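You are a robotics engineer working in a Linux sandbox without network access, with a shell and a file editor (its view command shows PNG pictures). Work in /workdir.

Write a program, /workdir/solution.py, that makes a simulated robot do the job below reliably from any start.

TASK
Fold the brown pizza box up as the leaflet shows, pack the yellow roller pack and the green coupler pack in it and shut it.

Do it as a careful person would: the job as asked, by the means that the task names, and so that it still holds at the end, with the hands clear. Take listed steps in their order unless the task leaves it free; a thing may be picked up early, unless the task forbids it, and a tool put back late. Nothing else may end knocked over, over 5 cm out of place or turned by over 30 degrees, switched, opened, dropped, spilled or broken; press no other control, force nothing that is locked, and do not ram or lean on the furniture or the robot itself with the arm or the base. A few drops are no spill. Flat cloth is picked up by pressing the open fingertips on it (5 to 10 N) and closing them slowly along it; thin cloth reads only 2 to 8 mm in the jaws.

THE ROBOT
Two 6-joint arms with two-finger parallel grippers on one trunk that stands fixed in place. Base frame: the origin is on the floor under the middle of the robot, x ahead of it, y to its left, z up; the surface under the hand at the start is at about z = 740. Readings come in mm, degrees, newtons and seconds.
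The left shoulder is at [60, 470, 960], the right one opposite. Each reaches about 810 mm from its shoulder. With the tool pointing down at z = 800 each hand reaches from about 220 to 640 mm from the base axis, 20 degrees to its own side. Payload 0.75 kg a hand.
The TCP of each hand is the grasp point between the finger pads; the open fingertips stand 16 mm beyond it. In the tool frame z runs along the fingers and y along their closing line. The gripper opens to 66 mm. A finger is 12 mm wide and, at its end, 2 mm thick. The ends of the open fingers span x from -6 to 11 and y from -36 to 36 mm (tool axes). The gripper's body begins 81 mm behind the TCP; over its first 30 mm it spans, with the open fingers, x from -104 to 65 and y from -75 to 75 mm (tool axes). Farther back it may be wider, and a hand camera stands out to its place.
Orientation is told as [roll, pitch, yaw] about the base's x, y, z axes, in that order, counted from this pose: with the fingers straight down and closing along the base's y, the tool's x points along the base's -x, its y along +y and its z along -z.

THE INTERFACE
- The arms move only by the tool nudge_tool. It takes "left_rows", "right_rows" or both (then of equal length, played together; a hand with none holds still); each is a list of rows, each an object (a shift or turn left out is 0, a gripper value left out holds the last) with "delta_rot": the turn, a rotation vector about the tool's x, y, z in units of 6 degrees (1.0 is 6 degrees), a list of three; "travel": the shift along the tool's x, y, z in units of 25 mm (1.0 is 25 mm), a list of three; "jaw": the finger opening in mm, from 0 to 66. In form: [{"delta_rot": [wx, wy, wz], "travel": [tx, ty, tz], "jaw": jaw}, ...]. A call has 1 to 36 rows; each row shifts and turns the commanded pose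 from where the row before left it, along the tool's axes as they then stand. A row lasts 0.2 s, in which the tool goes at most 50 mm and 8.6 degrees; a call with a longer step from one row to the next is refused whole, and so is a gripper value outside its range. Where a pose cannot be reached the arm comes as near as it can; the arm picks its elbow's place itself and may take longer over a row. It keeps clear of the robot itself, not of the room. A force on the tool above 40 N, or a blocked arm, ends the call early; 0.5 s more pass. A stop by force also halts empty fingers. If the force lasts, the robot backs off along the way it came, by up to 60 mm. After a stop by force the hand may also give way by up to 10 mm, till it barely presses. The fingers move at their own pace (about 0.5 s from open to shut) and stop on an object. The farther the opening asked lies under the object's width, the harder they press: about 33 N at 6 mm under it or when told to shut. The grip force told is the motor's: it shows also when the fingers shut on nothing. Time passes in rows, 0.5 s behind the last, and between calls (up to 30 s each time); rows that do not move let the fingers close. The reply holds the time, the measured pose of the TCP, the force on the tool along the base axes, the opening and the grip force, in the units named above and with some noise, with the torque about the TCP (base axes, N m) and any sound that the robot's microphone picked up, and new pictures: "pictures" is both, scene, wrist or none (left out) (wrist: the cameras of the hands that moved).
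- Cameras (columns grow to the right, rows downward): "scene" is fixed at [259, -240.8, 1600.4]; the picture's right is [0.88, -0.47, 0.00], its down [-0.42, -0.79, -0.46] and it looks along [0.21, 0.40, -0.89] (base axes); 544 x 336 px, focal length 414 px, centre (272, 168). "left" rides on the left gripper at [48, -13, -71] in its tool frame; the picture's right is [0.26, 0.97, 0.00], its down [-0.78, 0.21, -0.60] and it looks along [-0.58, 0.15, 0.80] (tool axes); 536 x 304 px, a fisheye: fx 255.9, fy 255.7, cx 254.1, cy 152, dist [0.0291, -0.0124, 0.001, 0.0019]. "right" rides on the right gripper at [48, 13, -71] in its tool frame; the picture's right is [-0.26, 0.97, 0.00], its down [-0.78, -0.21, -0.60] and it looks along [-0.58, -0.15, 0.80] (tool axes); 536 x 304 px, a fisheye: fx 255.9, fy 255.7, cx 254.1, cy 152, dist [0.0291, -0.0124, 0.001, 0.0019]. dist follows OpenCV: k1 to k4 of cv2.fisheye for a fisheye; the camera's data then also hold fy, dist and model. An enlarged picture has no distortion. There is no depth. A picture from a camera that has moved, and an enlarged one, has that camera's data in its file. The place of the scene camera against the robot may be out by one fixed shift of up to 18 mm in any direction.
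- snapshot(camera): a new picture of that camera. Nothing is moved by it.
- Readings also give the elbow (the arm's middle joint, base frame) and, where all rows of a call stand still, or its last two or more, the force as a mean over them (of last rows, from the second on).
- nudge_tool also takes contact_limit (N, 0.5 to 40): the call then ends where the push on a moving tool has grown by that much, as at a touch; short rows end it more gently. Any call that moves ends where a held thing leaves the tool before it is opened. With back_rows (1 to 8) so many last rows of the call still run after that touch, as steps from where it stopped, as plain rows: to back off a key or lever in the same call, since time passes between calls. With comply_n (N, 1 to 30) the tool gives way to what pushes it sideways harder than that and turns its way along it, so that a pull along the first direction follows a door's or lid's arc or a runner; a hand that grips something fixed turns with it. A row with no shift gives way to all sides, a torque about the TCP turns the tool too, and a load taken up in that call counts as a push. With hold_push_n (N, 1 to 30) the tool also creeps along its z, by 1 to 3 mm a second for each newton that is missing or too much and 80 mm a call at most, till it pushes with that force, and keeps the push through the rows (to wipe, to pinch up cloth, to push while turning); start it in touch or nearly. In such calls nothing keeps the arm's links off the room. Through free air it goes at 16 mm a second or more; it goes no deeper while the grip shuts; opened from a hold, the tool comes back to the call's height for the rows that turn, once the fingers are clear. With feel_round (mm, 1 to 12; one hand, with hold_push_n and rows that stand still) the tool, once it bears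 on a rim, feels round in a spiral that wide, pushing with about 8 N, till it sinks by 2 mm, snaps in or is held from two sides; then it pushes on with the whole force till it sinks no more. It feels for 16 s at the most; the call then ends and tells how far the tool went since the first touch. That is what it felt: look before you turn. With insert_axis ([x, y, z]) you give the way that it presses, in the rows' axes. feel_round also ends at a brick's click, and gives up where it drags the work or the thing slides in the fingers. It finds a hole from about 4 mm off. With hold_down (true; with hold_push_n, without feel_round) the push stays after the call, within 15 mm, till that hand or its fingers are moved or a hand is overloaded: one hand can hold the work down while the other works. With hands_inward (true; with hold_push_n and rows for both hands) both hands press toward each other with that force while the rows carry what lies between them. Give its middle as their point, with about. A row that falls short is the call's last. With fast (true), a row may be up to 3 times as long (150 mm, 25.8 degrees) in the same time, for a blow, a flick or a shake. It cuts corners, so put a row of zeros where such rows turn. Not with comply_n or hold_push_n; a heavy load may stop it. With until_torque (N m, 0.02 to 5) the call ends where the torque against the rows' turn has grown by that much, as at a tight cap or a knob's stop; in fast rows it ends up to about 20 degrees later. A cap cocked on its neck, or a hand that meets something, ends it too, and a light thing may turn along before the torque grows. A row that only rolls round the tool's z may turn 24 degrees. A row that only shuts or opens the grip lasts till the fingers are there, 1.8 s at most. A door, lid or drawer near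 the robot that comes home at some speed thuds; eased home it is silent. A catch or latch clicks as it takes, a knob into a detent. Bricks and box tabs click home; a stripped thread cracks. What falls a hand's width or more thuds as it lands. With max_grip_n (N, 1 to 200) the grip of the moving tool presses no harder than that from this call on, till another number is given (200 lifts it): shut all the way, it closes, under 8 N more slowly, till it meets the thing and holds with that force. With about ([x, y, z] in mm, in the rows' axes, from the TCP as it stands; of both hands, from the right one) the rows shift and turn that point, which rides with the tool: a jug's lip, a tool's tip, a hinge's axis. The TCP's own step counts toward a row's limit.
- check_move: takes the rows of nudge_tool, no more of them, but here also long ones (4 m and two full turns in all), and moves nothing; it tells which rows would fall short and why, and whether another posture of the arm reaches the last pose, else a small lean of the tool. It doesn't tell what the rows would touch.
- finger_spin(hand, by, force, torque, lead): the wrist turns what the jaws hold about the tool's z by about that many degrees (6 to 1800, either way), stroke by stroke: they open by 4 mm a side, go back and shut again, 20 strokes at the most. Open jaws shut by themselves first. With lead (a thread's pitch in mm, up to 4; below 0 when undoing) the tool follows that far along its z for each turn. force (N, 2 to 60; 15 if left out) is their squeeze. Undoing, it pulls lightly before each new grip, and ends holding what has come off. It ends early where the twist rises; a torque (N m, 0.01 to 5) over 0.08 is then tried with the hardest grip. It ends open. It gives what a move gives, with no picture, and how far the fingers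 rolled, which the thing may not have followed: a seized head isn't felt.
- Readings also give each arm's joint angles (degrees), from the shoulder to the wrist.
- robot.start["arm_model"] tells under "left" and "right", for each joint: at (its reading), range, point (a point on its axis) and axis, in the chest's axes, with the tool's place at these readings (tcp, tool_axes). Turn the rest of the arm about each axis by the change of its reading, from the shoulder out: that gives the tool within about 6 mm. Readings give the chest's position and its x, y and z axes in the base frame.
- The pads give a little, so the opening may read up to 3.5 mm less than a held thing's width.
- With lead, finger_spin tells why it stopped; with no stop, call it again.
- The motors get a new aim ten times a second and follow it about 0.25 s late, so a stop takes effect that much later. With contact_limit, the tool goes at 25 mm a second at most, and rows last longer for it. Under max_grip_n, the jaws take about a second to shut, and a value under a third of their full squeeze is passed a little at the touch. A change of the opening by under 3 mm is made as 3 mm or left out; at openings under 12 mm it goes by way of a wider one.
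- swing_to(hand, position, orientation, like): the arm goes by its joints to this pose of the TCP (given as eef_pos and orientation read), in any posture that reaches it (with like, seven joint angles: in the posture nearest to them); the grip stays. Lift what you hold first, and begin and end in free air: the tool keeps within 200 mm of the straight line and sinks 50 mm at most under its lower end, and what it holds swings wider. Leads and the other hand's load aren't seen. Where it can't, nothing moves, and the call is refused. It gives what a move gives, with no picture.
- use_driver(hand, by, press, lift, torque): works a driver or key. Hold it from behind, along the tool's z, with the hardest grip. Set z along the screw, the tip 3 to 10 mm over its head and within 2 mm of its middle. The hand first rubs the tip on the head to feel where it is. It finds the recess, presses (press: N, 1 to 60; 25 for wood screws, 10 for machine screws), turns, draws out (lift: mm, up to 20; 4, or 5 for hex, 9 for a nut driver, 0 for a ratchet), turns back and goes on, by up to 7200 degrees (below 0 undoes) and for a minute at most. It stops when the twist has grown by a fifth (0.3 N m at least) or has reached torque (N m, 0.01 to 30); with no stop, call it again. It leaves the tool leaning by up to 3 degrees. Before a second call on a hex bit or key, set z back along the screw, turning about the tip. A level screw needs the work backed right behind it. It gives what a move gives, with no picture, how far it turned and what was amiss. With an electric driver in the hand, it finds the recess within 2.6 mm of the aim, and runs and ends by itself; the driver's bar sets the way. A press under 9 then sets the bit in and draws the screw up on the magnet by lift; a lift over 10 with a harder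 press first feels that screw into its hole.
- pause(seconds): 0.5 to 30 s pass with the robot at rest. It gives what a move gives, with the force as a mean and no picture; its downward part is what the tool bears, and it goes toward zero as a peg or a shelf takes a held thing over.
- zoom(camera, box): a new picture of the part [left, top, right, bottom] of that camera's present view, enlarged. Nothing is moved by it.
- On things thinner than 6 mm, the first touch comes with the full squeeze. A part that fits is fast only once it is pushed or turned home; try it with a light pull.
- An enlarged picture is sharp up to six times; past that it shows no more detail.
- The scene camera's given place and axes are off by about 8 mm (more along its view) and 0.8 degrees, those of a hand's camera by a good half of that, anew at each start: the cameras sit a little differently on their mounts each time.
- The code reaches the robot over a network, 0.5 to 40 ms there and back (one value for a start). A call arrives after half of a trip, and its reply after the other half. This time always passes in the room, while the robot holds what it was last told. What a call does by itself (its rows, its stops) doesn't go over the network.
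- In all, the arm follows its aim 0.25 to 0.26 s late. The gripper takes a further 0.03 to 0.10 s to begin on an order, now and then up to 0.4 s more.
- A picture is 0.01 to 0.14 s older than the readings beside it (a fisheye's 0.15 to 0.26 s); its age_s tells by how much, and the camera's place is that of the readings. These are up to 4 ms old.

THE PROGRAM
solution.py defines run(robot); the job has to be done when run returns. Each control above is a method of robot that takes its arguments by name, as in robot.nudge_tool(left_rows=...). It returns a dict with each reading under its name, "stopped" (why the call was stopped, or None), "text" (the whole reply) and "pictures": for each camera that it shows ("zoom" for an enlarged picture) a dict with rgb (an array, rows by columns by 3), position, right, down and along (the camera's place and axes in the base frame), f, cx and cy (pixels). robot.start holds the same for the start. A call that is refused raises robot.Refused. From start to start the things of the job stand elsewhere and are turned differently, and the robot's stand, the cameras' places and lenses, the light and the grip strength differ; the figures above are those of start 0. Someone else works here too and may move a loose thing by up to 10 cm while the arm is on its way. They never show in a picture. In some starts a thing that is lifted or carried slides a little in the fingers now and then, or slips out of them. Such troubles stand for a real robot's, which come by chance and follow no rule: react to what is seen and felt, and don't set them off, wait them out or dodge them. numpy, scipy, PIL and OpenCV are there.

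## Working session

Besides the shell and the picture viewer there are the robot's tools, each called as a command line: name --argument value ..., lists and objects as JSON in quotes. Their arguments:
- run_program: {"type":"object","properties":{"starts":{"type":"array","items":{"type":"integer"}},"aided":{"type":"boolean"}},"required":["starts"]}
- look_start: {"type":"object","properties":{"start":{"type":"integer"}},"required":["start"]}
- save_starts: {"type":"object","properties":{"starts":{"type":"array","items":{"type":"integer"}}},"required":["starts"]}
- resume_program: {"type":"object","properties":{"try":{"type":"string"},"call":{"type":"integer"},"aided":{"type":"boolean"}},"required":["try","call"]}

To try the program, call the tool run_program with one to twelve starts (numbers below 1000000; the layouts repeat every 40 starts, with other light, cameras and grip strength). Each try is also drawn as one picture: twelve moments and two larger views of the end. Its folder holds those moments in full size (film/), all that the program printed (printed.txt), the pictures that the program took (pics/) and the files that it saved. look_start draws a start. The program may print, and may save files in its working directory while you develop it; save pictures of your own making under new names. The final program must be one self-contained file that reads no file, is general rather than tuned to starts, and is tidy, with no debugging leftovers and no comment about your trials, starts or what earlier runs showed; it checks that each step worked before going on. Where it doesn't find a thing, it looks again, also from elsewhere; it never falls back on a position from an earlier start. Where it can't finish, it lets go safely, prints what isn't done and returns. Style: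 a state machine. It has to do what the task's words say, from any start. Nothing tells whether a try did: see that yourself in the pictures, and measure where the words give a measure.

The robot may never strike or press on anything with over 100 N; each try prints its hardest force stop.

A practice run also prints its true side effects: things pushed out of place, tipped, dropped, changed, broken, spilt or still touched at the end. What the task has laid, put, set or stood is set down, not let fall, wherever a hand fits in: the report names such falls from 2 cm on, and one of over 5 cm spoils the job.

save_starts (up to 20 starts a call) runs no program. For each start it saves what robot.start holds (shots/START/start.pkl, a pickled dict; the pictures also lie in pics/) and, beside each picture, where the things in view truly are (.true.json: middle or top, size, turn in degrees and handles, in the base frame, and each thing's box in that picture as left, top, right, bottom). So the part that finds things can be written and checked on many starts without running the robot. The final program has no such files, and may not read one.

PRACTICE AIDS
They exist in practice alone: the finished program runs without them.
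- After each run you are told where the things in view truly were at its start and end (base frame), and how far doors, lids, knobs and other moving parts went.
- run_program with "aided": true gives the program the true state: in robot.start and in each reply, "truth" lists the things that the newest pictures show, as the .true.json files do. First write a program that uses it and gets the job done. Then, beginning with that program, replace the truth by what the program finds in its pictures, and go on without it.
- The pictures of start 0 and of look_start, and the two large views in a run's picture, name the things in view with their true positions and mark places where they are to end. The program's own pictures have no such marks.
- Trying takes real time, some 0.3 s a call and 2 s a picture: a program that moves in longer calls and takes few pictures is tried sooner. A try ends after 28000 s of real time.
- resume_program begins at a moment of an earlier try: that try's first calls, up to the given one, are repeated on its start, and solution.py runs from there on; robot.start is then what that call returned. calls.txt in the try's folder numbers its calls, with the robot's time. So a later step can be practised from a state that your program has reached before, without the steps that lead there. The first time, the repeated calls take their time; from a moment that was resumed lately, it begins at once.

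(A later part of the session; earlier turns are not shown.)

```bash
cd /workdir; cat src/e_sight.py; cat src/j_job.py
```

```text
# ---------------------------------------------------------------- cameras and calibration

LEDGE, LEDGE_TOP = 183.0, 93.0      # the front and the height of the robot's platform, which overhangs the table


def hidden(eye, rays, spheres):
    """Which rays from an eye meet one of some spheres, each a row of its middle and its radius."""
    middles = spheres[:, :3] - eye
    return (rays @ middles.T > np.sqrt(np.maximum(1.0, np.sum(middles ** 2, axis=1) - spheres[:, 3] ** 2))).any(axis=-1)


class Sight:
    """The three cameras, and their calibration together with the arms on the flat blank."""

    WORK = np.mgrid[240:561:40, -120:481:40, TABLE + 20:TABLE + 21].reshape(3, -1).T

    def __init__(self, link, arms):
        self.link, self.arms = link, arms
        self.lenses = {name: View(picture) for name, picture in link.state["pictures"].items()}
        self.fixes = dict.fromkeys(self.lenses, np.eye(4))      # corrections for the cameras, the hands at rest
        self.greys = {}                                         # the table's colour in each camera
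        self.backdrops = {}                                     # for each camera, a view and what could pass for card
        for arm in arms:
            arm.rest = self.rest_pose(arm)

    def rest_pose(self, arm):
        """A pose beside the work in which the hand's camera sees it, and the arm hides little from the scene camera."""
        eye, middle, best = self.lenses["scene"].told[:3, 3], np.array([380.0, 170.0, TABLE]), (np.inf,)
        for swing, reach, height, roll in product(range(-30, 81, 10), (200, 260, 320), (400, 450), (0, 180)):
            wrist = apply(shift(*arm.shoulder[:2], TABLE + height) @ turn(Z, -arm.side * swing), reach * X)
            along = unit(middle - wrist)
            right = unit(np.cross(along, Z))
            camera = np.eye(4)
            camera[:3, :3] = np.c_[right, np.cross(along, right), along]
            attitude = (camera @ turn(Z, roll) @ turn(X, -13) @ invert(arm.camera))[:3, :3]
            pose = shift(*wrist + HAND * attitude[:, 2])
            pose[:3, :3] = attitude
            strain = arm.strain(pose[None])
            if np.isfinite(strain) and pose[2, 3] > TABLE + 270 and 230 < pose[0, 3] < 430:
                joints = [frame[:3, 3] for frame in arm.chain(arm.inverse(pose))]
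                links = np.vstack([np.linspace((*a, 50), (*b, 50), 12) for a, b in zip(joints[1:], joints[2:])])
                share = hidden(eye, unit(self.WORK - eye), links).mean()
                inward = max(0.0, 420 + arm.side * (pose[1, 3] - middle[1]))
                best = min(best, (100 * share + strain / 3 + inward / 15 + np.linalg.norm(wrist - middle) / 60, pose.tolist()))
        return np.array(best[1])

    def correction(self, name):
        """The motion that takes a camera's told pose to its true one."""
        for arm in self.arms:
            if arm.name == name:
                return self.fixes[name] @ arm.eye(arm.pose()) @ invert(arm.reading() @ arm.camera)
        return self.fixes[name]

    def placed(self, view, name):
        """An undistorted view with its true pose, and without the pixels that the robot may hide."""
        view.pose = self.correction(name) @ view.told
        eye, rays = view.pose[:3, 3], view.rays(4)
        covered = eye[0] + rays[..., 0] * (eye[2] - TABLE - LEDGE_TOP) / np.maximum(-rays[..., 2], 0.01) < LEDGE + 3
        for arm in self.arms:
            if arm.name == name:
                covered |= sample(np.float32(arm.blind), self.lenses[name].project(eye + 100 * rays, view.pose)) > 0
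            else:
                covered |= hidden(eye, rays, arm.limbs())
        view.usable = cv2.resize(np.float32(~covered), view.warmth.shape[::-1], interpolation=cv2.INTER_NEAREST)
        return view

    def overview(self):
        return self.placed(View(self.link.call("snapshot", camera="scene")["pictures"]["scene"]), "scene")

    def close_up(self, name, points, margin=15):
        """An enlarged picture that holds these points, from the scene camera or from a hand at rest."""
        lens = self.lenses[name]
        told = {arm.name: arm.reading() @ arm.camera for arm in self.arms}.get(name, lens.told)
        pixels = lens.project(points, self.correction(name) @ told)
        size = np.array(lens.warmth.shape[::-1], float)
        low, high = np.clip([pixels.min(axis=0) - margin, pixels.max(axis=0) + margin], 0, size)
        span = size * np.clip(((high - low) / size).max(), 1 / 6, 1 if name == "scene" else 0.75)
        corner = np.clip((low + high - span) / 2, 0, size - span)
        reply = self.link.call("zoom", camera=name, box=[*corner.tolist(), *(corner + span).tolist()])
        view = self.placed(View(reply["pictures"]["zoom"], doubt=(0.3, 0.02) if name == "scene" else (0.6, 0.1)), name)
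        if name in self.backdrops:
            whole, brown = self.backdrops[name]
            view.usable *= sample(brown, whole.project(view.pose[:3, 3] + 700 * view.rays(1))) < 0.5
        return view

    def from_hand(self, arm):
        view = View(self.link.call("snapshot", camera=arm.name)["pictures"][arm.name], arm.blind, doubt=(1.2, 0.3))
        view.pose = arm.eye(arm.pose())
        return view

    def viewpoints(self, arm, box, count):
        """Tool poses over the blank that show much of its rim and differ as much as can be in the joints."""
        lens = self.lenses[arm.name]
        height, width = lens.warmth.shape
        rim = box.rim(apply(box.frame(), 500 * Z))[0]
        rim = rim[np.isinf(box.first_hit(apply(box.frame(), 5000 * Z), rim + 5 * box.rim(Z)[1]))]
        random, found = np.random.default_rng(0), []
        for _ in range(2500):
            point = apply(box.frame(), random.uniform((-110, -270, 60), (50, 280, 130)))
            toward = np.arctan2(*(arm.shoulder - point)[1::-1]) / RAD
            pose = tool_at(point, leaning(toward + random.uniform(-70, 70), random.uniform(0, 35), random.uniform(0, 360)))
            q = arm.inverse(pose)
            if not (32 < q[2] < 145 and 25 < q[4] < 115 and abs(q[5]) < 135 and q[1] < 66 and point[0] > 255):
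                continue
            x, _, z = apply(pose, hand_points(OPEN)).T
            if (x - 0.3 * (z - TABLE)).max() > rim[:, 0].max() - 30 or ((x < 215) & (z < TABLE + 130)).any():
                continue
            u, v = lens.project(rim, arm.eye(pose)).T
            near = np.linalg.norm(rim - point, axis=1) < 300
            seen = near & (u > 30) & (u < width - 30) & (v > 15) & (v < 0.55 * height + 0.35 * abs(u - width / 2))
            found.append((seen.sum(), q))
        if len(found) < 3 * count:
            raise Failure(f"the {arm.name} hand cannot get a view of the blank")
        found.sort(key=lambda item: -item[0])
        pool = np.array([q for _, q in found[:max(3 * count, len(found) // 3)]])
        scaled, chosen = pool / [12, 12, 20, 15, 15, 50], [0]
        while len(chosen) < count:
            chosen.append(np.linalg.norm(scaled[:, None] - scaled[chosen], axis=2).min(axis=1).argmax())
        first = arm.raised(pool[0], 190)
        return [arm.forward(q) for q in [first, *sorted(pool[chosen], key=lambda q: q[5])]]

    @staticmethod
    def lookouts(y):
        """Tool poses from which a hand sees the table's near edge, its middle and its far side."""
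        return [shift(x, y, TABLE + 220) @ turn(Y, pitch) @ DOWN for x, pitch in ((280, 15), (330, -5), (390, -28))]

    def survey(self, arm, box, count=10):
        """Pictures of the blank from a hand, each with the joint readings."""
        shots = []
        for pose in self.viewpoints(arm, box, count) + self.lookouts({"left": 300, "right": -150}[arm.name]):
            arm.go(pose, 60)
            shots.append((arm.joints() - arm.offset, self.from_hand(arm)))
        arm.go(arm.rest, 130)
        arm.anchor(arm.rest)
        return shots

    def fit_arms(self, box, sightings, fingers):
        """Fit joint offsets, camera mounts and the blank's place to the cameras' poses over the blank."""
        def misses(x):
            frame = box.placed(*x[24:]).frame()
            parts = [(x[24:] - start[24:]) / [40, 40, 4]]
            for arm, (offset, mount) in zip(self.arms, x[:24].reshape(2, 2, 6)):
                parts += [offset / 2.0, mount / np.repeat([7.0, 0.6], 3), fingers[arm.name](mount) / 2.0]
                seat = arm.camera @ twist(mount)
                parts += [weight @ untwist(invert(frame @ camera) @ arm.forward(q + offset) @ seat)
                          for q, camera, weight in sightings[arm.name]]
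            return np.concatenate(parts)

        start = np.r_[np.ravel([(arm.offset, arm.mount) for arm in self.arms]), box.values[:3]]
        x = least_squares(misses, start, loss="cauchy", f_scale=2.5, max_nfev=25).x
        for arm, (offset, mount) in zip(self.arms, x[:24].reshape(2, 2, 6)):
            arm.aim, arm.offset, arm.mount = arm.aim + offset - arm.offset, offset, mount
        return box.placed(*x[24:])

    def calibrate(self, box, shots):
        """Calibrate the arms from their surveys; returns the blank's place and how many pictures agree."""
        fingers, sightings = {}, {arm.name: [] for arm in self.arms}
        for arm in self.arms:
            views = [view for _, view in shots[arm.name]]
            brightness = np.percentile([view.brightness for view in views], 75, axis=0).astype(np.float32)
            arm.blind = hidden_by_fingers(brightness)
            arm.mount, fingers[arm.name] = match_fingers(views[0], brightness, arm.camera, arm.gap())
        for thorough in (False, True):
            for arm in self.arms:
                kept = sightings[arm.name] = []
                for q, view in shots[arm.name]:
                    view.usable = 1 - arm.blind.astype(np.float32)
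                    view.pose, view.doubt = arm.eye(arm.forward(q + arm.offset)), np.repeat([20.0, 5.0], 3)
                    search = 2 if thorough else 6 if len(kept) > 1 else 16
                    camera, information, fitting = locate_camera(view, box, search)
                    if fitting >= 35:
                        spread = np.linalg.inv(information) * 4 + np.diag(np.repeat([1.0, 0.25], 3) ** 2)
                        kept.append((q, invert(box.frame()) @ camera, np.linalg.cholesky(np.linalg.inv(spread)).T))
                        if not thorough and len(kept) in (1, 2, 4):
                            box = self.fit_arms(box, sightings, fingers)
                box = self.fit_arms(box, sightings, fingers)
        for arm in self.arms:
            for q, view in shots[arm.name]:
                view.pose = arm.eye(arm.forward(q + arm.offset))
        misses = [[weight @ untwist(invert(box.frame() @ camera) @ arm.eye(arm.forward(q + arm.offset)))
                   for q, camera, weight in sightings[arm.name]] for arm in self.arms]
        return box, min(sum(np.linalg.norm(miss) < 5 for miss in part) for part in misses)

    def align(self, name, box):
        """Correct a camera's pose so that it sees the flat blank where the hands do; returns the edges that fit."""
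        for search in (4.0 if name == "scene" else 1.5, 0.3):
            view = self.close_up(name, np.vstack(box.outlines()), margin=8 + 6 * search)
            view.doubt = np.repeat([20.0, 1.0] if name == "scene" else [2.0, 0.6], 3)
            camera, _, fitting = locate_camera(view, box, search)
            self.fixes[name], self.greys[name] = camera @ invert(view.pose) @ self.fixes[name], view.grey
        return fitting

    def note_backdrop(self, name, box):
        """Mark the other brown things that a camera sees, so that they are not taken for the box later on."""
        view = self.overview() if name == "scene" else self.from_hand(self.arms[name == "right"])
        view.pose = self.correction(name) @ view.told
        card = view.draw(box.outlines())
        view.classify(card)
        brown = np.float32((view.evidence > 0) & (cv2.dilate(card, np.ones((9, 9))) == 0))
        brown = cv2.morphologyEx(brown, cv2.MORPH_OPEN, np.ones((3, 3)))
        self.backdrops[name] = view, cv2.dilate(brown, np.ones((7, 7)))


def track(guesses, spreads, views):
    """The box that fits the views best, within spreads (by name) of one of some guesses.

    It is fitted to the brown areas and then to the edges; the wings' edges, card before card, are too faint for that.
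    """
    spreads = np.array([spreads.get(name, 0.0) for name in Box.NAMES])

    def score(box, change):
        outlines = Box(box.values + change).outlines()
        return sum(view.overlap(outlines) for view in views) - 12 * np.sum((change / np.maximum(spreads, 1e-9)) ** 2)

    for view in views:
        view.classify(view.draw(guesses[0].outlines()))
    fits = [(box, descend(lambda change: score(box, change), spreads)) for box in guesses]
    box, change = max(fits, key=lambda fit: score(*fit))
    finer = refine(box, spreads, views, np.r_[change, np.zeros(6 * len(views))], (7, 5, 3, 2))[0][:len(spreads)]
    return Box(box.values + np.where([name.endswith("wing") for name in Box.NAMES], change, finer))


def fit_pack(pack, views):
    """The pack that covers its colour best in some views, near a given one, and the least share that it covers."""
    def shapes(change):
        return Pack(pack.name, pack.place + change).outlines()

    fits = []
    for height in TABLE + np.array([0, 4, 9, 14, 20, 26]):
        rays = [pack.frame()[:3, 3] - view.pose[:3, 3] for view in views]
        start = (height - pack.place[3]) * np.insert(np.mean([ray / ray[2] for ray in rays], axis=0), 2, 0)
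        change = start + descend(lambda v: sum(view.overlap(shapes(start + v)) for view in views), np.array([2.5, 2.5, 3, 0]))
        fits.append((sum(view.overlap(shapes(change)) for view in views), change.tolist()))
    change = np.array(max(fits)[1])
    share = min(view.overlap(shapes(change)) / max(1.0, np.sum(view.draw(shapes(change)) * view.usable)) for view in views)
    return Pack(pack.name, pack.place + change), share


# ---------------------------------------------------------------- the job

def note(*words):
    pass


class Job(Hands):
    """The state machine: each state does one step of the leaflet, and what is seen after it picks the next state."""

    TRIES = 7
    STAGES = ("finding the blank", "raising the side walls and their ears", "rolling the front wall over",
              "folding the lid's wings and flap", "packing the packs", "shutting the lid")

    def __init__(self, robot):
        super().__init__(robot)
        self.tries = Counter()
        self.seated = False     # whether the front wall has been pressed down since it was rolled over
        self.limp = False       # whether the lid's crease has proved weaker than the back wall's
        self.jamming = []       # ears that keep the back wall from rising
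        self.sighted = None     # a pack that, seen from close by, has to be taken another way than was planned
        self.packed = []

    def next_state(self):
        """The stage that the job is in, and the state to go to with what it works on; None when all is done."""
        def short(kind, least):
            return [name for name in CREASES if name.endswith(kind) and box[name] < least]

        box = self.box
        if self.planner is None:
            return 0, self.prepare
        if self.planner.room.snag is not None and self.tries[0, self.free_blank] < 4:
            return 0, self.free_blank
        if box["inner"] < 80:
            if short("wall", 83):
                return 1, self.raise_wall, *short("wall", 83)
            if short("ear", 70):
                return 1, self.fold_ear, *short("ear", 70)
            return 2, self.raise_front if box["front"] < 40 else self.curl_front
        if not (self.seated and self.link.clicks):
            return 2, self.curl_front if self.seated else self.seat_tabs
        if box.slope() > 170:
            return None
        if self.jamming:
            return 3, self.refold_ear
        pressed = Counter(move.creases[0] for move in self.done if isinstance(move, Squeeze))
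        if (slack := [name for name in short("wing", 85) if pressed[name] < 3]) and not short("wing", 52):
            return 3, self.press_wing, *slack
        if box.slope() < 36 or box["back"] < 22 and box["flap"] < 50:
            return 3, self.haul_lid if box["lid"] > 14 else self.raise_lid
        if short("wing", 52):
            return 3, self.bend_wing, *short("wing", 52)
        if box["flap"] < 50:
            return 3, self.bend_flap
        for name in Pack.SIZES:
            if name not in self.packed:
                return 4, self.stow, name
        return 5, self.shut_lid

    def run(self):
        while (state := self.next_state()) is not None:
            stage, action, *names = state
            self.tries[state] += 1
            if self.tries[state] > self.TRIES:
                print("Not done:", ", ".join(self.STAGES[stage:]))
                return
            note("state", self, state)
            try:
                action(*names)
            except (Failure, ValueError) as trouble:
                print(f"While {self.STAGES[stage]}: {trouble}")
                note("trouble", self, trouble)
                self.recover()
        print("The box is folded, packed and shut.")

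    def recover(self):
        """Bring both hands to rest, and see where the box is."""
        if self.planner is not None:
            for arm in self.arms:
                with suppress(Failure):
                    self.withdraw(arm)
            with suppress(Failure, ValueError):
                self.look()

    # ------------------------------------------------------------ the states

    def find_blank(self):
        """The flat blank's rough place: from the scene camera, else from the hands."""
        anywhere = Box().placed(380, 110, 0)
        box, score = find_box([self.sight.overview()], anywhere, 250, 46)
        if score < 0.3:
            box, score = find_box([self.sight.from_hand(arm) for arm in self.arms], anywhere, 250, 46)
        if score < 0.3:
            raise Failure("the blank is nowhere to be seen")
        return box

    def prepare(self):
        """Find the blank, calibrate the arms and cameras on it, and map the table around it."""
        for arm in self.arms:
            arm.go(arm.rest, 270)
            arm.anchor(arm.rest)
        rough = self.find_blank()
        shots = {arm.name: self.sight.survey(arm, rough) for arm in self.arms}
        if self.find_blank().distance(rough) > 14:
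            raise Failure("the blank was moved while the hands looked at it")
        self.box, agreeing = self.sight.calibrate(rough, shots)
        fitting = [self.sight.align(name, self.box) for name in self.sight.lenses]
        note("prepared", self, agreeing, fitting, shots)
        if agreeing < 6 or min(fitting) < 30:
            raise Failure("the pictures of the blank do not agree")
        for name in self.sight.lenses:
            self.sight.note_backdrop(name, self.box)
        self.planner = Planner(self.arms, Room(self.box, [view for arm in self.arms for _, view in shots[arm.name]]))

    def free_blank(self):
        """Pull off the cloth that is caught on the blank; then the table is mapped anew."""
        arm, move, hold = self.arrange(Pluck.all(self.box, self.planner.room.snag), Prop.on_floor(self.box))
        try:
            self.pluck(arm, move, hold)
        finally:
            self.recover()
            self.planner = None

    def raise_wall(self, *names):
        works = [move for name in names for move in Lift.wall(self.box, name, 156 if self.box[name] < 60 else 164)]
        self.step(works, Prop.on_floor(self.box), self.lift)

    def fold_ear(self, *names):
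        works = [move for name in names for move in Carry.ear(self.box, name, 0 if self.box[name] < 50 else 6)]
        self.step(works, Prop.on_floor(self.box), self.carry)

    def raise_front(self):
        self.step(Lift.front(self.box), Prop.on_floor(self.box), self.lift)

    def curl_front(self):
        self.seated = False
        self.step(Curl.all(self.box), Prop.on_floor(self.box), self.curl)

    def seat_tabs(self):
        """Press on the top of the double wall, so that its tabs go all the way home."""
        arm, prop, _ = self.arrange([Prop.on_wall(self.box, *choice) for choice in product((0, 12, 24), (-1, 1))], [])
        if self.hover(arm, prop):
            self.press(arm, prop, 25)
            self.link.call("pause", seconds=1)
            self.seated = True
            self.withdraw(arm)
            if self.link.clicks:
                self.box = Curl.locked(self.box)
            self.look()

    def raise_lid(self):
        """Raise the back wall by the lid. Where the lid's crease gives, the finger has to reach farther down."""
        self.step(Lift.lid(self.box, 38 if self.limp else 14), Prop.all(self.box), self.lift)
        self.limp = self.limp or self.box["back"] < 34

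    def haul_lid(self):
        """Draw the back wall up where only the lid has bent. If it still stays down, the back ears are in the way."""
        self.step(Haul.all(self.box), Prop.on_floor(self.box), self.carry)
        if self.box["back"] < 15:
            self.jamming = [name for name in CREASES if name.endswith("back ear")]

    def refold_ear(self):
        self.step(Carry.ear(self.box, self.jamming.pop(), 6), Prop.all(self.box), self.carry)

    def bend_wing(self, *names):
        works = [move for name in names for move in Carry.wing(self.box, name, 125)]
        self.step(works, Prop.all(self.box), self.carry, ("back", "lid"))

    def press_wing(self, *names):
        works = [move for name in names for move in Squeeze.all(self.box, name, 161 if self.box[name] < 78 else 167)]
        self.step(works, Prop.all(self.box), self.squeeze, ("back", "lid"))

    def bend_flap(self):
        self.step(Carry.flap(self.box, 115), Prop.all(self.box), self.carry, ("back", "lid"))

    def stow(self, name):
        """Find a pack, take it and set it down in the box."""
        pack, self.sighted = self.sighted or self.search(name), None
        arm, puts = self.planner.fetching(self.box, pack)
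        _, put, _ = self.arrange(puts, [], [arm])
        pack, pick = self.approach(arm, pack, put.choice)
        if pick is None:
            self.sighted = pack
            self.withdraw(arm)
            return
        self.pick(arm, pack, pick)
        self.look()
        pack = self.put(arm, pack, put)
        self.withdraw(arm)
        self.look()
        if pack.lies_in(self.box):
            self.packed.append(name)

    def shut_lid(self):
        self.step(Shut.all(self.box), Tuck.holds(self.box), self.shut)


def run(robot):
    Job(robot).run()
```

```bash
cd /workdir; cat src/i_hands.py; sed -n 195,230p runs/111_start119/log.txt | cut -c1-200; grep -n -B8 -A3 "not under the hand" runs/111_start123/log.txt | cut -c1-200
```

```text
# ---------------------------------------------------------------- doing

class Hands:
    """The two hands at work on the box, and what is known of the box."""

    def __init__(self, robot):
        self.link = Link(robot)
        self.arms = self.link.arms
        self.sight = Sight(self.link, self.arms)
        self.planner = self.box = None
        self.done = []      # the moves made so far; another one is preferred where a step has to be repeated

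    # ------------------------------------------------------------ looking

    def look(self, outcomes=(), creases=(), reach=110):
        """Bring the box's place up to date, and some creases, which are either as they were or as in an outcome."""
        guesses = [*outcomes, self.box]
        points = np.vstack([outline for box in guesses for outline in box.outlines()])
        cameras = ["scene"] + [arm.name for arm in self.arms if arm.resting()]
        views = [self.sight.close_up(name, points, 10) for name in cameras]
        if reach:
            guesses += [find_box(views, box, reach, 20)[0] for box in guesses]
        creeping = dict.fromkeys(("back", "lid"), 2.0) if self.box.slope() > 15 else {}
        seen = track(guesses, {"x": 3.0, "y": 3.0, "yaw": 1.5, **creeping, **dict.fromkeys(creases, 9.0)}, views)
        note("before", self)
        self.box = seen if len(views) == 3 or creases else self.box.placed(*seen.place)
        note("look", self, views, outcomes[0] if outcomes else None, creases, reach)

    # ------------------------------------------------------------ coming and going

    def way(self, move):
        return [(self.box.frame() @ pose, gap) for pose, gap, _ in move.keys]

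    def toward(self, direction):
        """A direction of the box frame in the base frame."""
        return np.asarray(direction, float) @ self.box.frame()[:3, :3].T

    def travel(self, arm, pose, gap=OPEN):
        arm.travel(self.planner.route(arm, self.box, pose, gap), gap)

    def hover(self, arm, move):
        """Take a hand to a move's first key; tells whether the box is still where it was."""
        before = self.box
        self.travel(arm, *self.way(move)[0])
        self.look()
        if self.box.distance(before) < 12:
            self.box = before
            return True
        self.park(arm)
        self.look()
        return False

    def come(self, arm, move):
        """Take a hand to a move's second key."""
        self.travel(arm, *self.way(move)[0])
        self.play(arm, move, 1, 1, mm=14)
        arm.settle(2.0)

    def park(self, arm):
        if not arm.resting():
            self.travel(arm, arm.rest)
        arm.anchor(arm.command if arm.known else arm.rest)

    def withdraw(self, arm):
        """Let go of whatever a hand holds or presses on, draw it back along its fingers and park it."""
        if arm.resting():
            return None if arm.known else self.park(arm)
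        if arm.jaw < 1 and arm.gap() > 35:
            with suppress(Failure):
                arm.move(shift(z=TABLE + 6 - apply(arm.goal(), tip())[2]) @ arm.goal(), mm=5, contact_limit=10)
        with suppress(Failure):
            arm.move(arm.goal(), max_grip_n=200)
        with suppress(Failure):
            if arm.jaw < 30:
                arm.grip(max(34, arm.gap() + 9))
        with suppress(Failure):
            start = shift(z=10) @ arm.goal()
            backs = [start @ shift(z=-back) for back in (0, 20, 40, 60)]
            arm.move([pose for pose in backs if np.isfinite(arm.inverse(pose)).all()], mm=15)
        self.park(arm)

    def nudge(self, arm, by):
        """Stop pushing, and move a hand by a step of the box frame."""
        arm.move(arm.goal())
        arm.move(shift(*self.toward(by)) @ arm.goal())

    def play(self, arm, move, first, last, push=(0, 0, 0), **options):
        """Go through a move's keys from one to another, with one push or one for each key of the move."""
        way, push = self.way(move), np.broadcast_to(push, (len(move.keys), 3))
        numbers = np.linspace(first, last, abs(last - first) + 1).round().astype(int)
        arm.move([way[k] for k in numbers], push=push[numbers], **options)
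        note("play", self, arm, move, last)

    def insist(self, arm, move, most, at, stride=4, dwell=5, waits=0, **options):
        """Go through a move's keys and dwell at the last, pushing as much more as it takes to keep up with them.

        Where the fingertip falls far behind on the way, the keys wait for it, so many times at the most.
        """
        def push(key):
            return self.toward(move.forces[key] + more * move.onward[key])

        def adapt(key):
            onward = self.toward(move.onward[key])
            return np.clip(more + 0.7 * (arm.lag(at) @ onward) / (onward @ arm.softness(at) @ onward), -3, most)

        way, more = self.way(move), 0.0
        last, ends = len(way) - 1, np.array([apply(pose, tip(at)) for pose, _ in way])
        for start in [*range(2, last + 1, stride)] + [last] * dwell:
            part = range(start, min(last + 1, start + stride))
            arm.move([way[k] for k in part], push=[push(k) for k in part], at=at, rest=2 * (start == last), **options)
            note("insist", self, arm, move, part[-1], more)
            while waits and part[-1] < last and arm.lag(at) @ self.toward(move.onward[start]) > 10:
                reached = 2 + np.linalg.norm(ends[2:] - apply(arm.pose(), tip(at)), axis=1).argmin()
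                more, waits = adapt(reached), waits - 1
                arm.drag = np.tanh((arm.aim - arm.joints()) / 0.3)
                arm.move([arm.goal()] * 2, push=push(reached), at=at, rest=1)
                note("wait", self, arm, move, reached, more)
            more = adapt(part[-1])

    # ------------------------------------------------------------ holding and moving the box

    def press(self, arm, prop, push):
        """Put a hovering hand's fingertips down and press; returns the shift to where they meet the card."""
        level = arm.touch_down(self.way(prop)[1][0], 8)
        arm.bear_down(push, self.toward(prop.bias))
        note("pressed", self, arm, level[2, 3])
        return level

    def clasp(self, arm, move):
        """Shut the jaws on the panel that they stand astride."""
        arm.move((self.way(move)[2][0], 34.0), mm=6, rest=1)
        arm.grip(0, rows=6)
        note("gripped", self, arm)
        if not 0.8 < arm.gap() < 8:
            raise Failure(f"the jaws missed the {move.touches[0]}")

    def relocate(self, place):
        """Take the box toward a place: by a side wall if one stands, else by sliding it under the fingertips."""
        arm, move, places = self.planner.shifting(self.box, place)
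        note("shift", self, arm, move, places)
        if not self.hover(arm, move):
            return
        way = [frame @ move.keys[-1][0] for frame in frames_of([self.box.place, *places[1:]])]
        if isinstance(move, Prop):
            level, run = self.press(arm, move, 15), (way[-1] - way[0])[:3, 3]
            arm.move(list(level @ way), mm=8, degrees=2.5, push=15 * (0.5 * run / max(10, np.linalg.norm(run)) - Z), rest=1)
        else:
            self.play(arm, move, 1, 1, mm=14)
            arm.settle(2.0)
            self.clasp(arm, move)
            arm.move([shift(z=2) @ pose for pose in way] + way[-1:], mm=10, degrees=3, rest=1)
            arm.settle(2.0)
        note("shifted", self, arm)
        self.box = self.box.placed(*places[-1])
        self.withdraw(arm)
        self.look()

    def arrange(self, works, holds, arms=None):
        """Get the box to where one of some moves can be done, with the holder over it: the arm, move and hold."""
        for patience in range(0, 64, 8):
            place, arm, work, hold = self.planner.plan(self.box, works, holds, patience, arms)
            if place is not None:
                self.relocate(place)
            elif hold is None or self.hover(self.planner.other(arm), hold):
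                return arm, work, hold
        raise Failure("the box does not get to where the hands reach it")

    def step(self, works, holds, act, creases=()):
        """Do one of some moves while the other hand holds the box, and look at what came of it."""
        for work in works:
            work.cost += 8 * sum(map(work.resembles, self.done))
        arm, work, hold = self.arrange(works, holds)
        holder = self.planner.other(arm)
        self.done.append(work)
        try:
            self.press(holder, hold, hold.push)
            self.look(reach=0)
            arm.holder = holder
            act(arm, work, *hold.later)
        finally:
            arm.holder = None
            self.withdraw(arm)
            self.withdraw(holder)
            outcomes = work.outcomes(self.box) if work.creases else []
            changed = [name for name in CREASES if outcomes and outcomes[0][name] != self.box[name]]
            self.look(outcomes, list(dict.fromkeys((*work.creases, *creases, *changed))))

    def pluck(self, arm, move, hold):
        """Pinch up the cloth, hold the blank, pull as hard as it takes to part them, and lay the cloth down again."""
        self.travel(arm, *self.way(move)[0])
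        self.press(arm, move, 8)
        arm.move([(arm.goal(), gap) for gap in np.linspace(move.GAP, 0, 14)], push=-6 * Z)
        arm.grip(0, rows=4)
        arm.move(self.way(move)[2])
        self.press(self.planner.other(arm), hold, 17)
        self.insist(arm, move, 14, 0.0, stride=1, dwell=3, waits=6, mm=5)
        arm.move([self.way(move)[-7], self.box.frame() @ move.laying])

    # ------------------------------------------------------------ folding

    def catch(self, arm, move):
        """Put the fingertip on the table, push it against the edge and rock it in under."""
        at, inward = move.flip * OPEN / 2, self.toward(-move.outward)
        self.travel(arm, *self.way(move)[0])
        level = arm.touch_down(self.way(move)[1][0], 6, at)
        note("down", self, arm, level[2, 3])
        rocking = list(level @ self.box.frame() @ move.rocking)
        arm.move(rocking[0], mm=2, push=9 * inward - 5 * Z, at=at, rest=1)
        arm.move(rocking[1:3], degrees=2.5, push=11 * inward - 4 * Z, at=at)
        note("rock", self, arm)
        given = np.clip(-arm.lag(at) @ inward, -2, 7) * inward
        self.box = self.box.placed(*self.box.place + given)
        arm.move(shift(*given) @ rocking[3], degrees=2.5, push=11 * inward - 3 * Z, at=at)
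        arm.move(shift(*given) @ rocking[4], mm=1.5, push=9 * inward, at=at)
        note("up", self, arm)

    def lift(self, arm, move):
        """Raise a panel from below, hold it beyond its place, and follow it back as it springs."""
        (self.catch if move.lying else self.come)(arm, move)
        self.insist(arm, move, 12, move.flip * OPEN / 2, waits=4, mm=6)
        rest = sum(move.outcome(self.box)[name] for name in move.creases) - 5
        angles = [sum(box[name] for name in move.creases) for _, _, box in move.keys]
        key = max([2] + [k for k, angle in enumerate(angles) if angle < rest])
        self.play(arm, move, len(angles) - 1, key, mm=12, degrees=6)
        along = self.toward(move.outcome(self.box).local[move.creases[-1]][:3, :3] @ move.outward)
        arm.move(shift(*45 * along) @ arm.goal(), mm=12)

    def carry(self, arm, move):
        """Grip a panel, hold it beyond its place and bring it back."""
        self.come(arm, move)
        self.clasp(arm, move)
        self.play(arm, move, 2, move.peak, mm=12, degrees=6)
        self.link.call("pause", seconds=4)
        note("dwelt", self, arm)
        self.play(arm, move, move.peak + 1, len(move.keys) - 1, mm=12, degrees=6)

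    def curl(self, arm, move):
        """Roll the inner wall over the ears, shut the jaws on the double wall and draw its tabs down into the floor."""
        def astride(gap, roll, depth=0.0):
            return self.box.frame() @ tool_at(outer - depth * Z, move.attitude(roll), move.flip * gap / 2)

        clicks, (pose, width, _) = self.link.clicks, move.keys[-1]
        outer = np.r_[apply(pose, tip(move.flip * width / 2))[:2], 10.0]
        self.come(arm, move)
        self.insist(arm, move, 12, -move.flip * OPEN / 4, stride=2, dwell=2, mm=7)
        for gap, roll, jaw in ((27, 6, 23), (23, 3, 17), (18, 0, 12), (13, -3, 5), (9.7, -3, 0), (9.7, 0, 0)):
            arm.move((astride(gap, roll), jaw), rest=1)
            note("closing", self, arm)
        arm.grip(0, rows=5, max_grip_n=7)
        for depth, push in ((2, 5), (4, 10), (5, 15)):
            arm.move(astride(9.7, 0, depth), push=-push * Z, rest=1)
            note("drag", self, arm)
        arm.move(arm.goal(), rest=2, max_grip_n=200)
        arm.grip(30)
        if self.link.clicks > clicks:
            self.box, move.creases = move.locked(self.box), ()
        else:
            self.play(arm, move, len(move.keys) - 1, len(move.keys) // 2)

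    def squeeze(self, arm, move):
        """Pin the lid on the table and press a wing down onto it for a while."""
        last, at = len(move.keys) - 1, -move.flip * OPEN / 3
        self.come(arm, move)
        self.play(arm, move, 2, move.pinned, push=-2 * Z, at=at, mm=12)
        self.play(arm, move, move.pinned, move.pinned, push=-12 * Z, at=at, rest=2)
        self.play(arm, move, move.pinned + 1, last, push=-15 * Z, at=at, rest=2, degrees=3)
        self.link.call("pause", seconds=4)
        note("dwelt", self, arm)
        self.play(arm, move, last, move.pinned, push=-12 * Z, at=at, degrees=6)
        self.play(arm, move, move.pinned, 1, mm=14)

    def shut(self, arm, move, tuck):
        """One hand pushes the lid over and home; the holder lets go half way, and steers the flap in."""
        def push(start, end, most, dwell):
            self.insist(arm, move.leg(start, end), most, move.at, stride=2, dwell=dwell, mm=5)

        tucker, last, inward = self.planner.other(arm), len(tuck.keys) - 1, self.toward(4 * Y)
        self.come(arm, move)
        self.insist(arm, move, 3, move.at, dwell=1, mm=8)
        arm.holder = None
        self.nudge(tucker, (0, -25, 12))
        self.play(tucker, tuck, 0, 0, mm=14)
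        tucker.settle(1.5)
        push(48, 67, 3, 1)
        self.play(tucker, tuck, 1, last - 2, push=np.outer(np.linspace(0, 1, last + 1), inward), mm=5, rest=1)
        for key, start in ((last - 1, 67), (last, 71)):
            self.play(tucker, tuck, key, key, push=inward, mm=5)
            push(start, start + 4, 4, 0)
        push(75, 79, 4, 1)
        self.nudge(tucker, (0, -45, 15))
        push(79, 89, 9, 3)
        self.nudge(arm, (0, 6, 4))

    # ------------------------------------------------------------ packing

    def pack_view(self, name, arm=None):
        view = self.sight.from_hand(arm) if arm else self.sight.overview()
        view.pick_out(name, self.sight.greys[arm.name if arm else "scene"])
        return view

    def search(self, name):
        """A pack's rough place: from the cameras at rest, else from over the table."""
        views = [self.pack_view(name, arm) for arm in (None, *self.arms)]
        left, right = self.arms
        pack, score = find_pack(views, name, np.array([400.0, -60.0]), 370)
        for arm, y in ((right, -230), (right, -340), (right, -60), (left, 150)):
            if score < 0.3:
                for pose in self.sight.lookouts(y):
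                    self.travel(arm, pose)
                    views.append(self.pack_view(name, arm))
                self.park(arm)
                pack, score = find_pack(views, name, np.array([400.0, -60.0]), 370)
        note("search", self, pack, score, views)
        if score < 0.1:
            raise Failure(f"the {name} is nowhere to be seen")
        return pack

    def inspect(self, arm, pack):
        """A pack's place as the hand over it sees it."""
        views = [self.pack_view(pack.name, arm)]
        found = find_pack(views, pack.name, pack.place[:2], 120)[0]
        fits = [fit_pack(guess, views) for guess in (pack, found, Pack(pack.name, found.place + (0, 0, 90, 0)))]
        seen, share = fits[np.argmax([share for _, share in fits] + np.array([0.05, 0, 0]))]
        seen.place[2] -= 180 * round((seen.place[2] - pack.place[2]) / 180)
        note("inspect", self, seen, share, views)
        if share < 0.2:
            raise Failure(f"the {pack.name} is not under the hand")
        return seen

    def approach(self, arm, pack, choice):
        """Come down over a pack, looking again at each stop; returns its place, and the move if the choice still suits."""
        key, yaw = 0, pack.place[2]
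        for _ in range(6):
            move = Fetch.pick(self.box, pack, *choice)
            if abs(pack.place[2] - yaw) > 25 or np.isinf(self.planner.rate_move(arm, move, frames_of([self.box.place]))):
                return pack, None
            if key == 0:
                self.travel(arm, *self.way(move)[0])
            else:
                self.play(arm, move, 2, 2, mm=14, rest=1)
                arm.settle(1.5)
            if key == 1:
                return pack, move
            before, pack = pack, self.inspect(arm, pack)
            key = 0 if np.linalg.norm((pack.place - before.place)[:3]) > 30 else 1 if key else 2
        raise Failure(f"the {pack.name} does not lie still")

    def pick(self, arm, pack, move):
        """Lower the jaws round a pack and grip it lightly."""
        self.play(arm, move, 1, 1, mm=8, rest=1)
        arm.grip(0, rows=7, max_grip_n=10)
        if arm.gap() > pack.width + 1:      # the fingertips drag on what the pack lies on
            higher = 4 + max(0.0, -arm.lag()[2])
            pack.place[3] += higher
            arm.move(shift(z=higher) @ arm.goal(), rest=7)
        note("gripped", self, arm)
        if abs(arm.gap() - pack.width) > 4:
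            raise Failure(f"the jaws missed the {pack.name}")

    def put(self, arm, pack, move):
        """Carry a gripped pack low over what lies between, and set it down in the box; returns its place."""
        end = self.box.frame() @ move.frame
        target = np.array([*end[:2, 3], np.arctan2(end[1, 0], end[0, 0]) / RAD, end[2, 3]])
        swing = arm.side * (arm.inverse(end @ move.grasp) - arm.aim)
        target[2] -= 360 * round((target[2] - pack.place[2] - swing[0] + swing[5]) / 360)    # the way the wrist can turn
        card, way = apply(self.box.frame(), self.box.cloud), []
        for share in steps(0, 1, 20 / max(20, np.linalg.norm((target - pack.place)[:3]))):
            x, y, yaw, _ = pack.place + share * (target - pack.place)
            below = card[np.hypot(card[:, 0] - x, card[:, 1] - y) < 72, 2].max(initial=TABLE + 26)
            way.append(frame_at(x, y, yaw, max(below, TABLE + 26) + 12) @ move.grasp)
        arm.move(way + [shift(z=24) @ end @ move.grasp], mm=14, rest=1)
        if abs(arm.gap() - pack.width) > 7:
            raise Failure(f"the {pack.name} slipped out of the jaws")
        arm.settle(1.5)
        arm.move(shift(z=-1) @ end @ move.grasp, mm=5, rest=2)
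        note("set", self, arm)
        arm.grip(move.keys[0][1], max_grip_n=200)
        self.play(arm, move, 0, 0, mm=12)
        arm.grip(OPEN)
        return self.inspect(arm, Pack(pack.name, target))
  780 inspect [ 304.9 -244.1  -76.1  744. ] 0.7
     783 gripped r e [0 2 2] g 45.4 F 14
  785 look [318.1  36.1  -0.2] fit  
     790 set r e [-1  1  1] g 44.8 F 8
  794 inspect [284.2  45.4 -91.4 740. ] 0.7
  801 look [318.   36.   -0.2] fit  
== 801 stow GCP t 1426 1689
  804 search [ 414. -220.  -90.  746.] 0.4
plan 15.4 [318.   36.   -0.2] right Fetch  tip[31  8  7] z[  0   2 -10] y[-10   0   0] crowd 11.4 hold None
  806 inspect [ 412.2 -219.4  -77.4  744. ] 1.0
  809 inspect [ 412.2 -223.   -76.2  749. ] 0.9
     813 gripped r e [1 1 1] g 48.8 F 4
  815 look [318.2  36.2  -0.2] fit  
     817 set r e [-2  1  2] g 48.8 F 10
  821 inspect [347.5  46.4 -90.2 740. ] 0.9
  828 look [318.6  36.6  -0.1] fit  
== 828 shut_lid t 1462 1729
plan 36.4 [402.  36.   0.] left Shut back,lid,flap tip[  0 259 105] z[ 0 -5 -8] y[ 0  8 -5] crowd 0.0 hold  tip[  0 -75  62] z[ 0  7 -7] y[-10   0   0]
shift right Carry FW tip[ 92 -30  31] z[ 0  6 -8] y[-10   0   0] [318.6  36.6  -0.1] -> [402.  36.   0.]
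  831 look [318.6  36.9  -0.1] fit  
     836 gripped r e [ 2 -1 -3] g 1.8 F 10
     837 shifted r e [-1 -1 -1] g 1.8 F 11
  845 look [402.3  36.2   0.2] fit  
plan 22.4 [402.3  36.2   0.2] left Shut back,lid,flap tip[  0 259 105] z[ 0 -5 -8] y[ 0  8 -5] crowd 0.0 hold  tip[  0 -75  62] z[ 0  7 -7] y[-10   0   0]
  848 look [402.6  38.2   0.3] fit  
     853 pressed r e [ 2 -7 -1] g 66.1 F 24 -3.0 F [-2.9 -4.5 22.9] K [-6.4 -7.5 13.7] sag [-3.1 -2.4 11.6]
  855 look [402.7  38.1   0.4] fit  
  899 look [402.1  36.7  -0.6] fit  back=85 lid=93 flap=86
END 899  t 1556 1846
175-  741 look [355.8  20.   -0.9] fit  
176-     745 gripped l e [ 0 -1 -1] g 2.0 F 8 held [ 0.1 -0.  -0. ] 0.3
177-     747 dwelt l e [-1  0  0] g 1.7 F 11 held [ 0.2  0.1 -0. ] 0.5
178-  760 look [355.6  20.9  -0.4] fit  flap=65 back=31 lid=18
179-== 760 stow YRP t 1377 1609
180-  763 search [ 298. -228.  -90.  746.] 0.6
181-plan 9.2 [355.6  20.9  -0.4] right Fetch  tip[-33   8   6] z[  0   0 -10] y[-10   0   0] crowd 8.7 hold None
182-  765 inspect [ 298.2 -214.9  -97.3  740. ] 0.2
183:TROUBLE the yellow roller pack is not under the hand
184-  772 look [355.3  20.9  -0.4] fit  
185-== 772 stow YRP t 1388 1624
186-  775 search [ 298. -228.  -90.  746.] 0.6
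187-plan 9.1 [355.3  20.9  -0.4] right Fetch  tip[-33   8   6] z[  0   0 -10] y[-10   0   0] crowd 8.7 hold None
188-  777 inspect [ 297.7 -214.9  -97.2  740. ] 0.2
189:TROUBLE the yellow roller pack is not under the hand
190-  784 look [355.5  20.6  -0.4] fit  
191-== 784 stow YRP t 1398 1638
192-  787 search [ 296. -226.  -90.  746.] 0.5
193-plan 9.0 [355.5  20.6  -0.4] right Fetch  tip[-33   8   6] z[  0   0 -10] y[-10   0   0] crowd 8.7 hold None
194-  789 inspect [ 298.4 -214.4  -97.5  740. ] 0.1
195:TROUBLE the yellow roller pack is not under the hand
196-  796 look [355.3  20.8  -0.4] fit  
197-== 796 stow YRP t 1408 1652
198-  799 search [ 298. -230.  -90.  746.] 0.6
```

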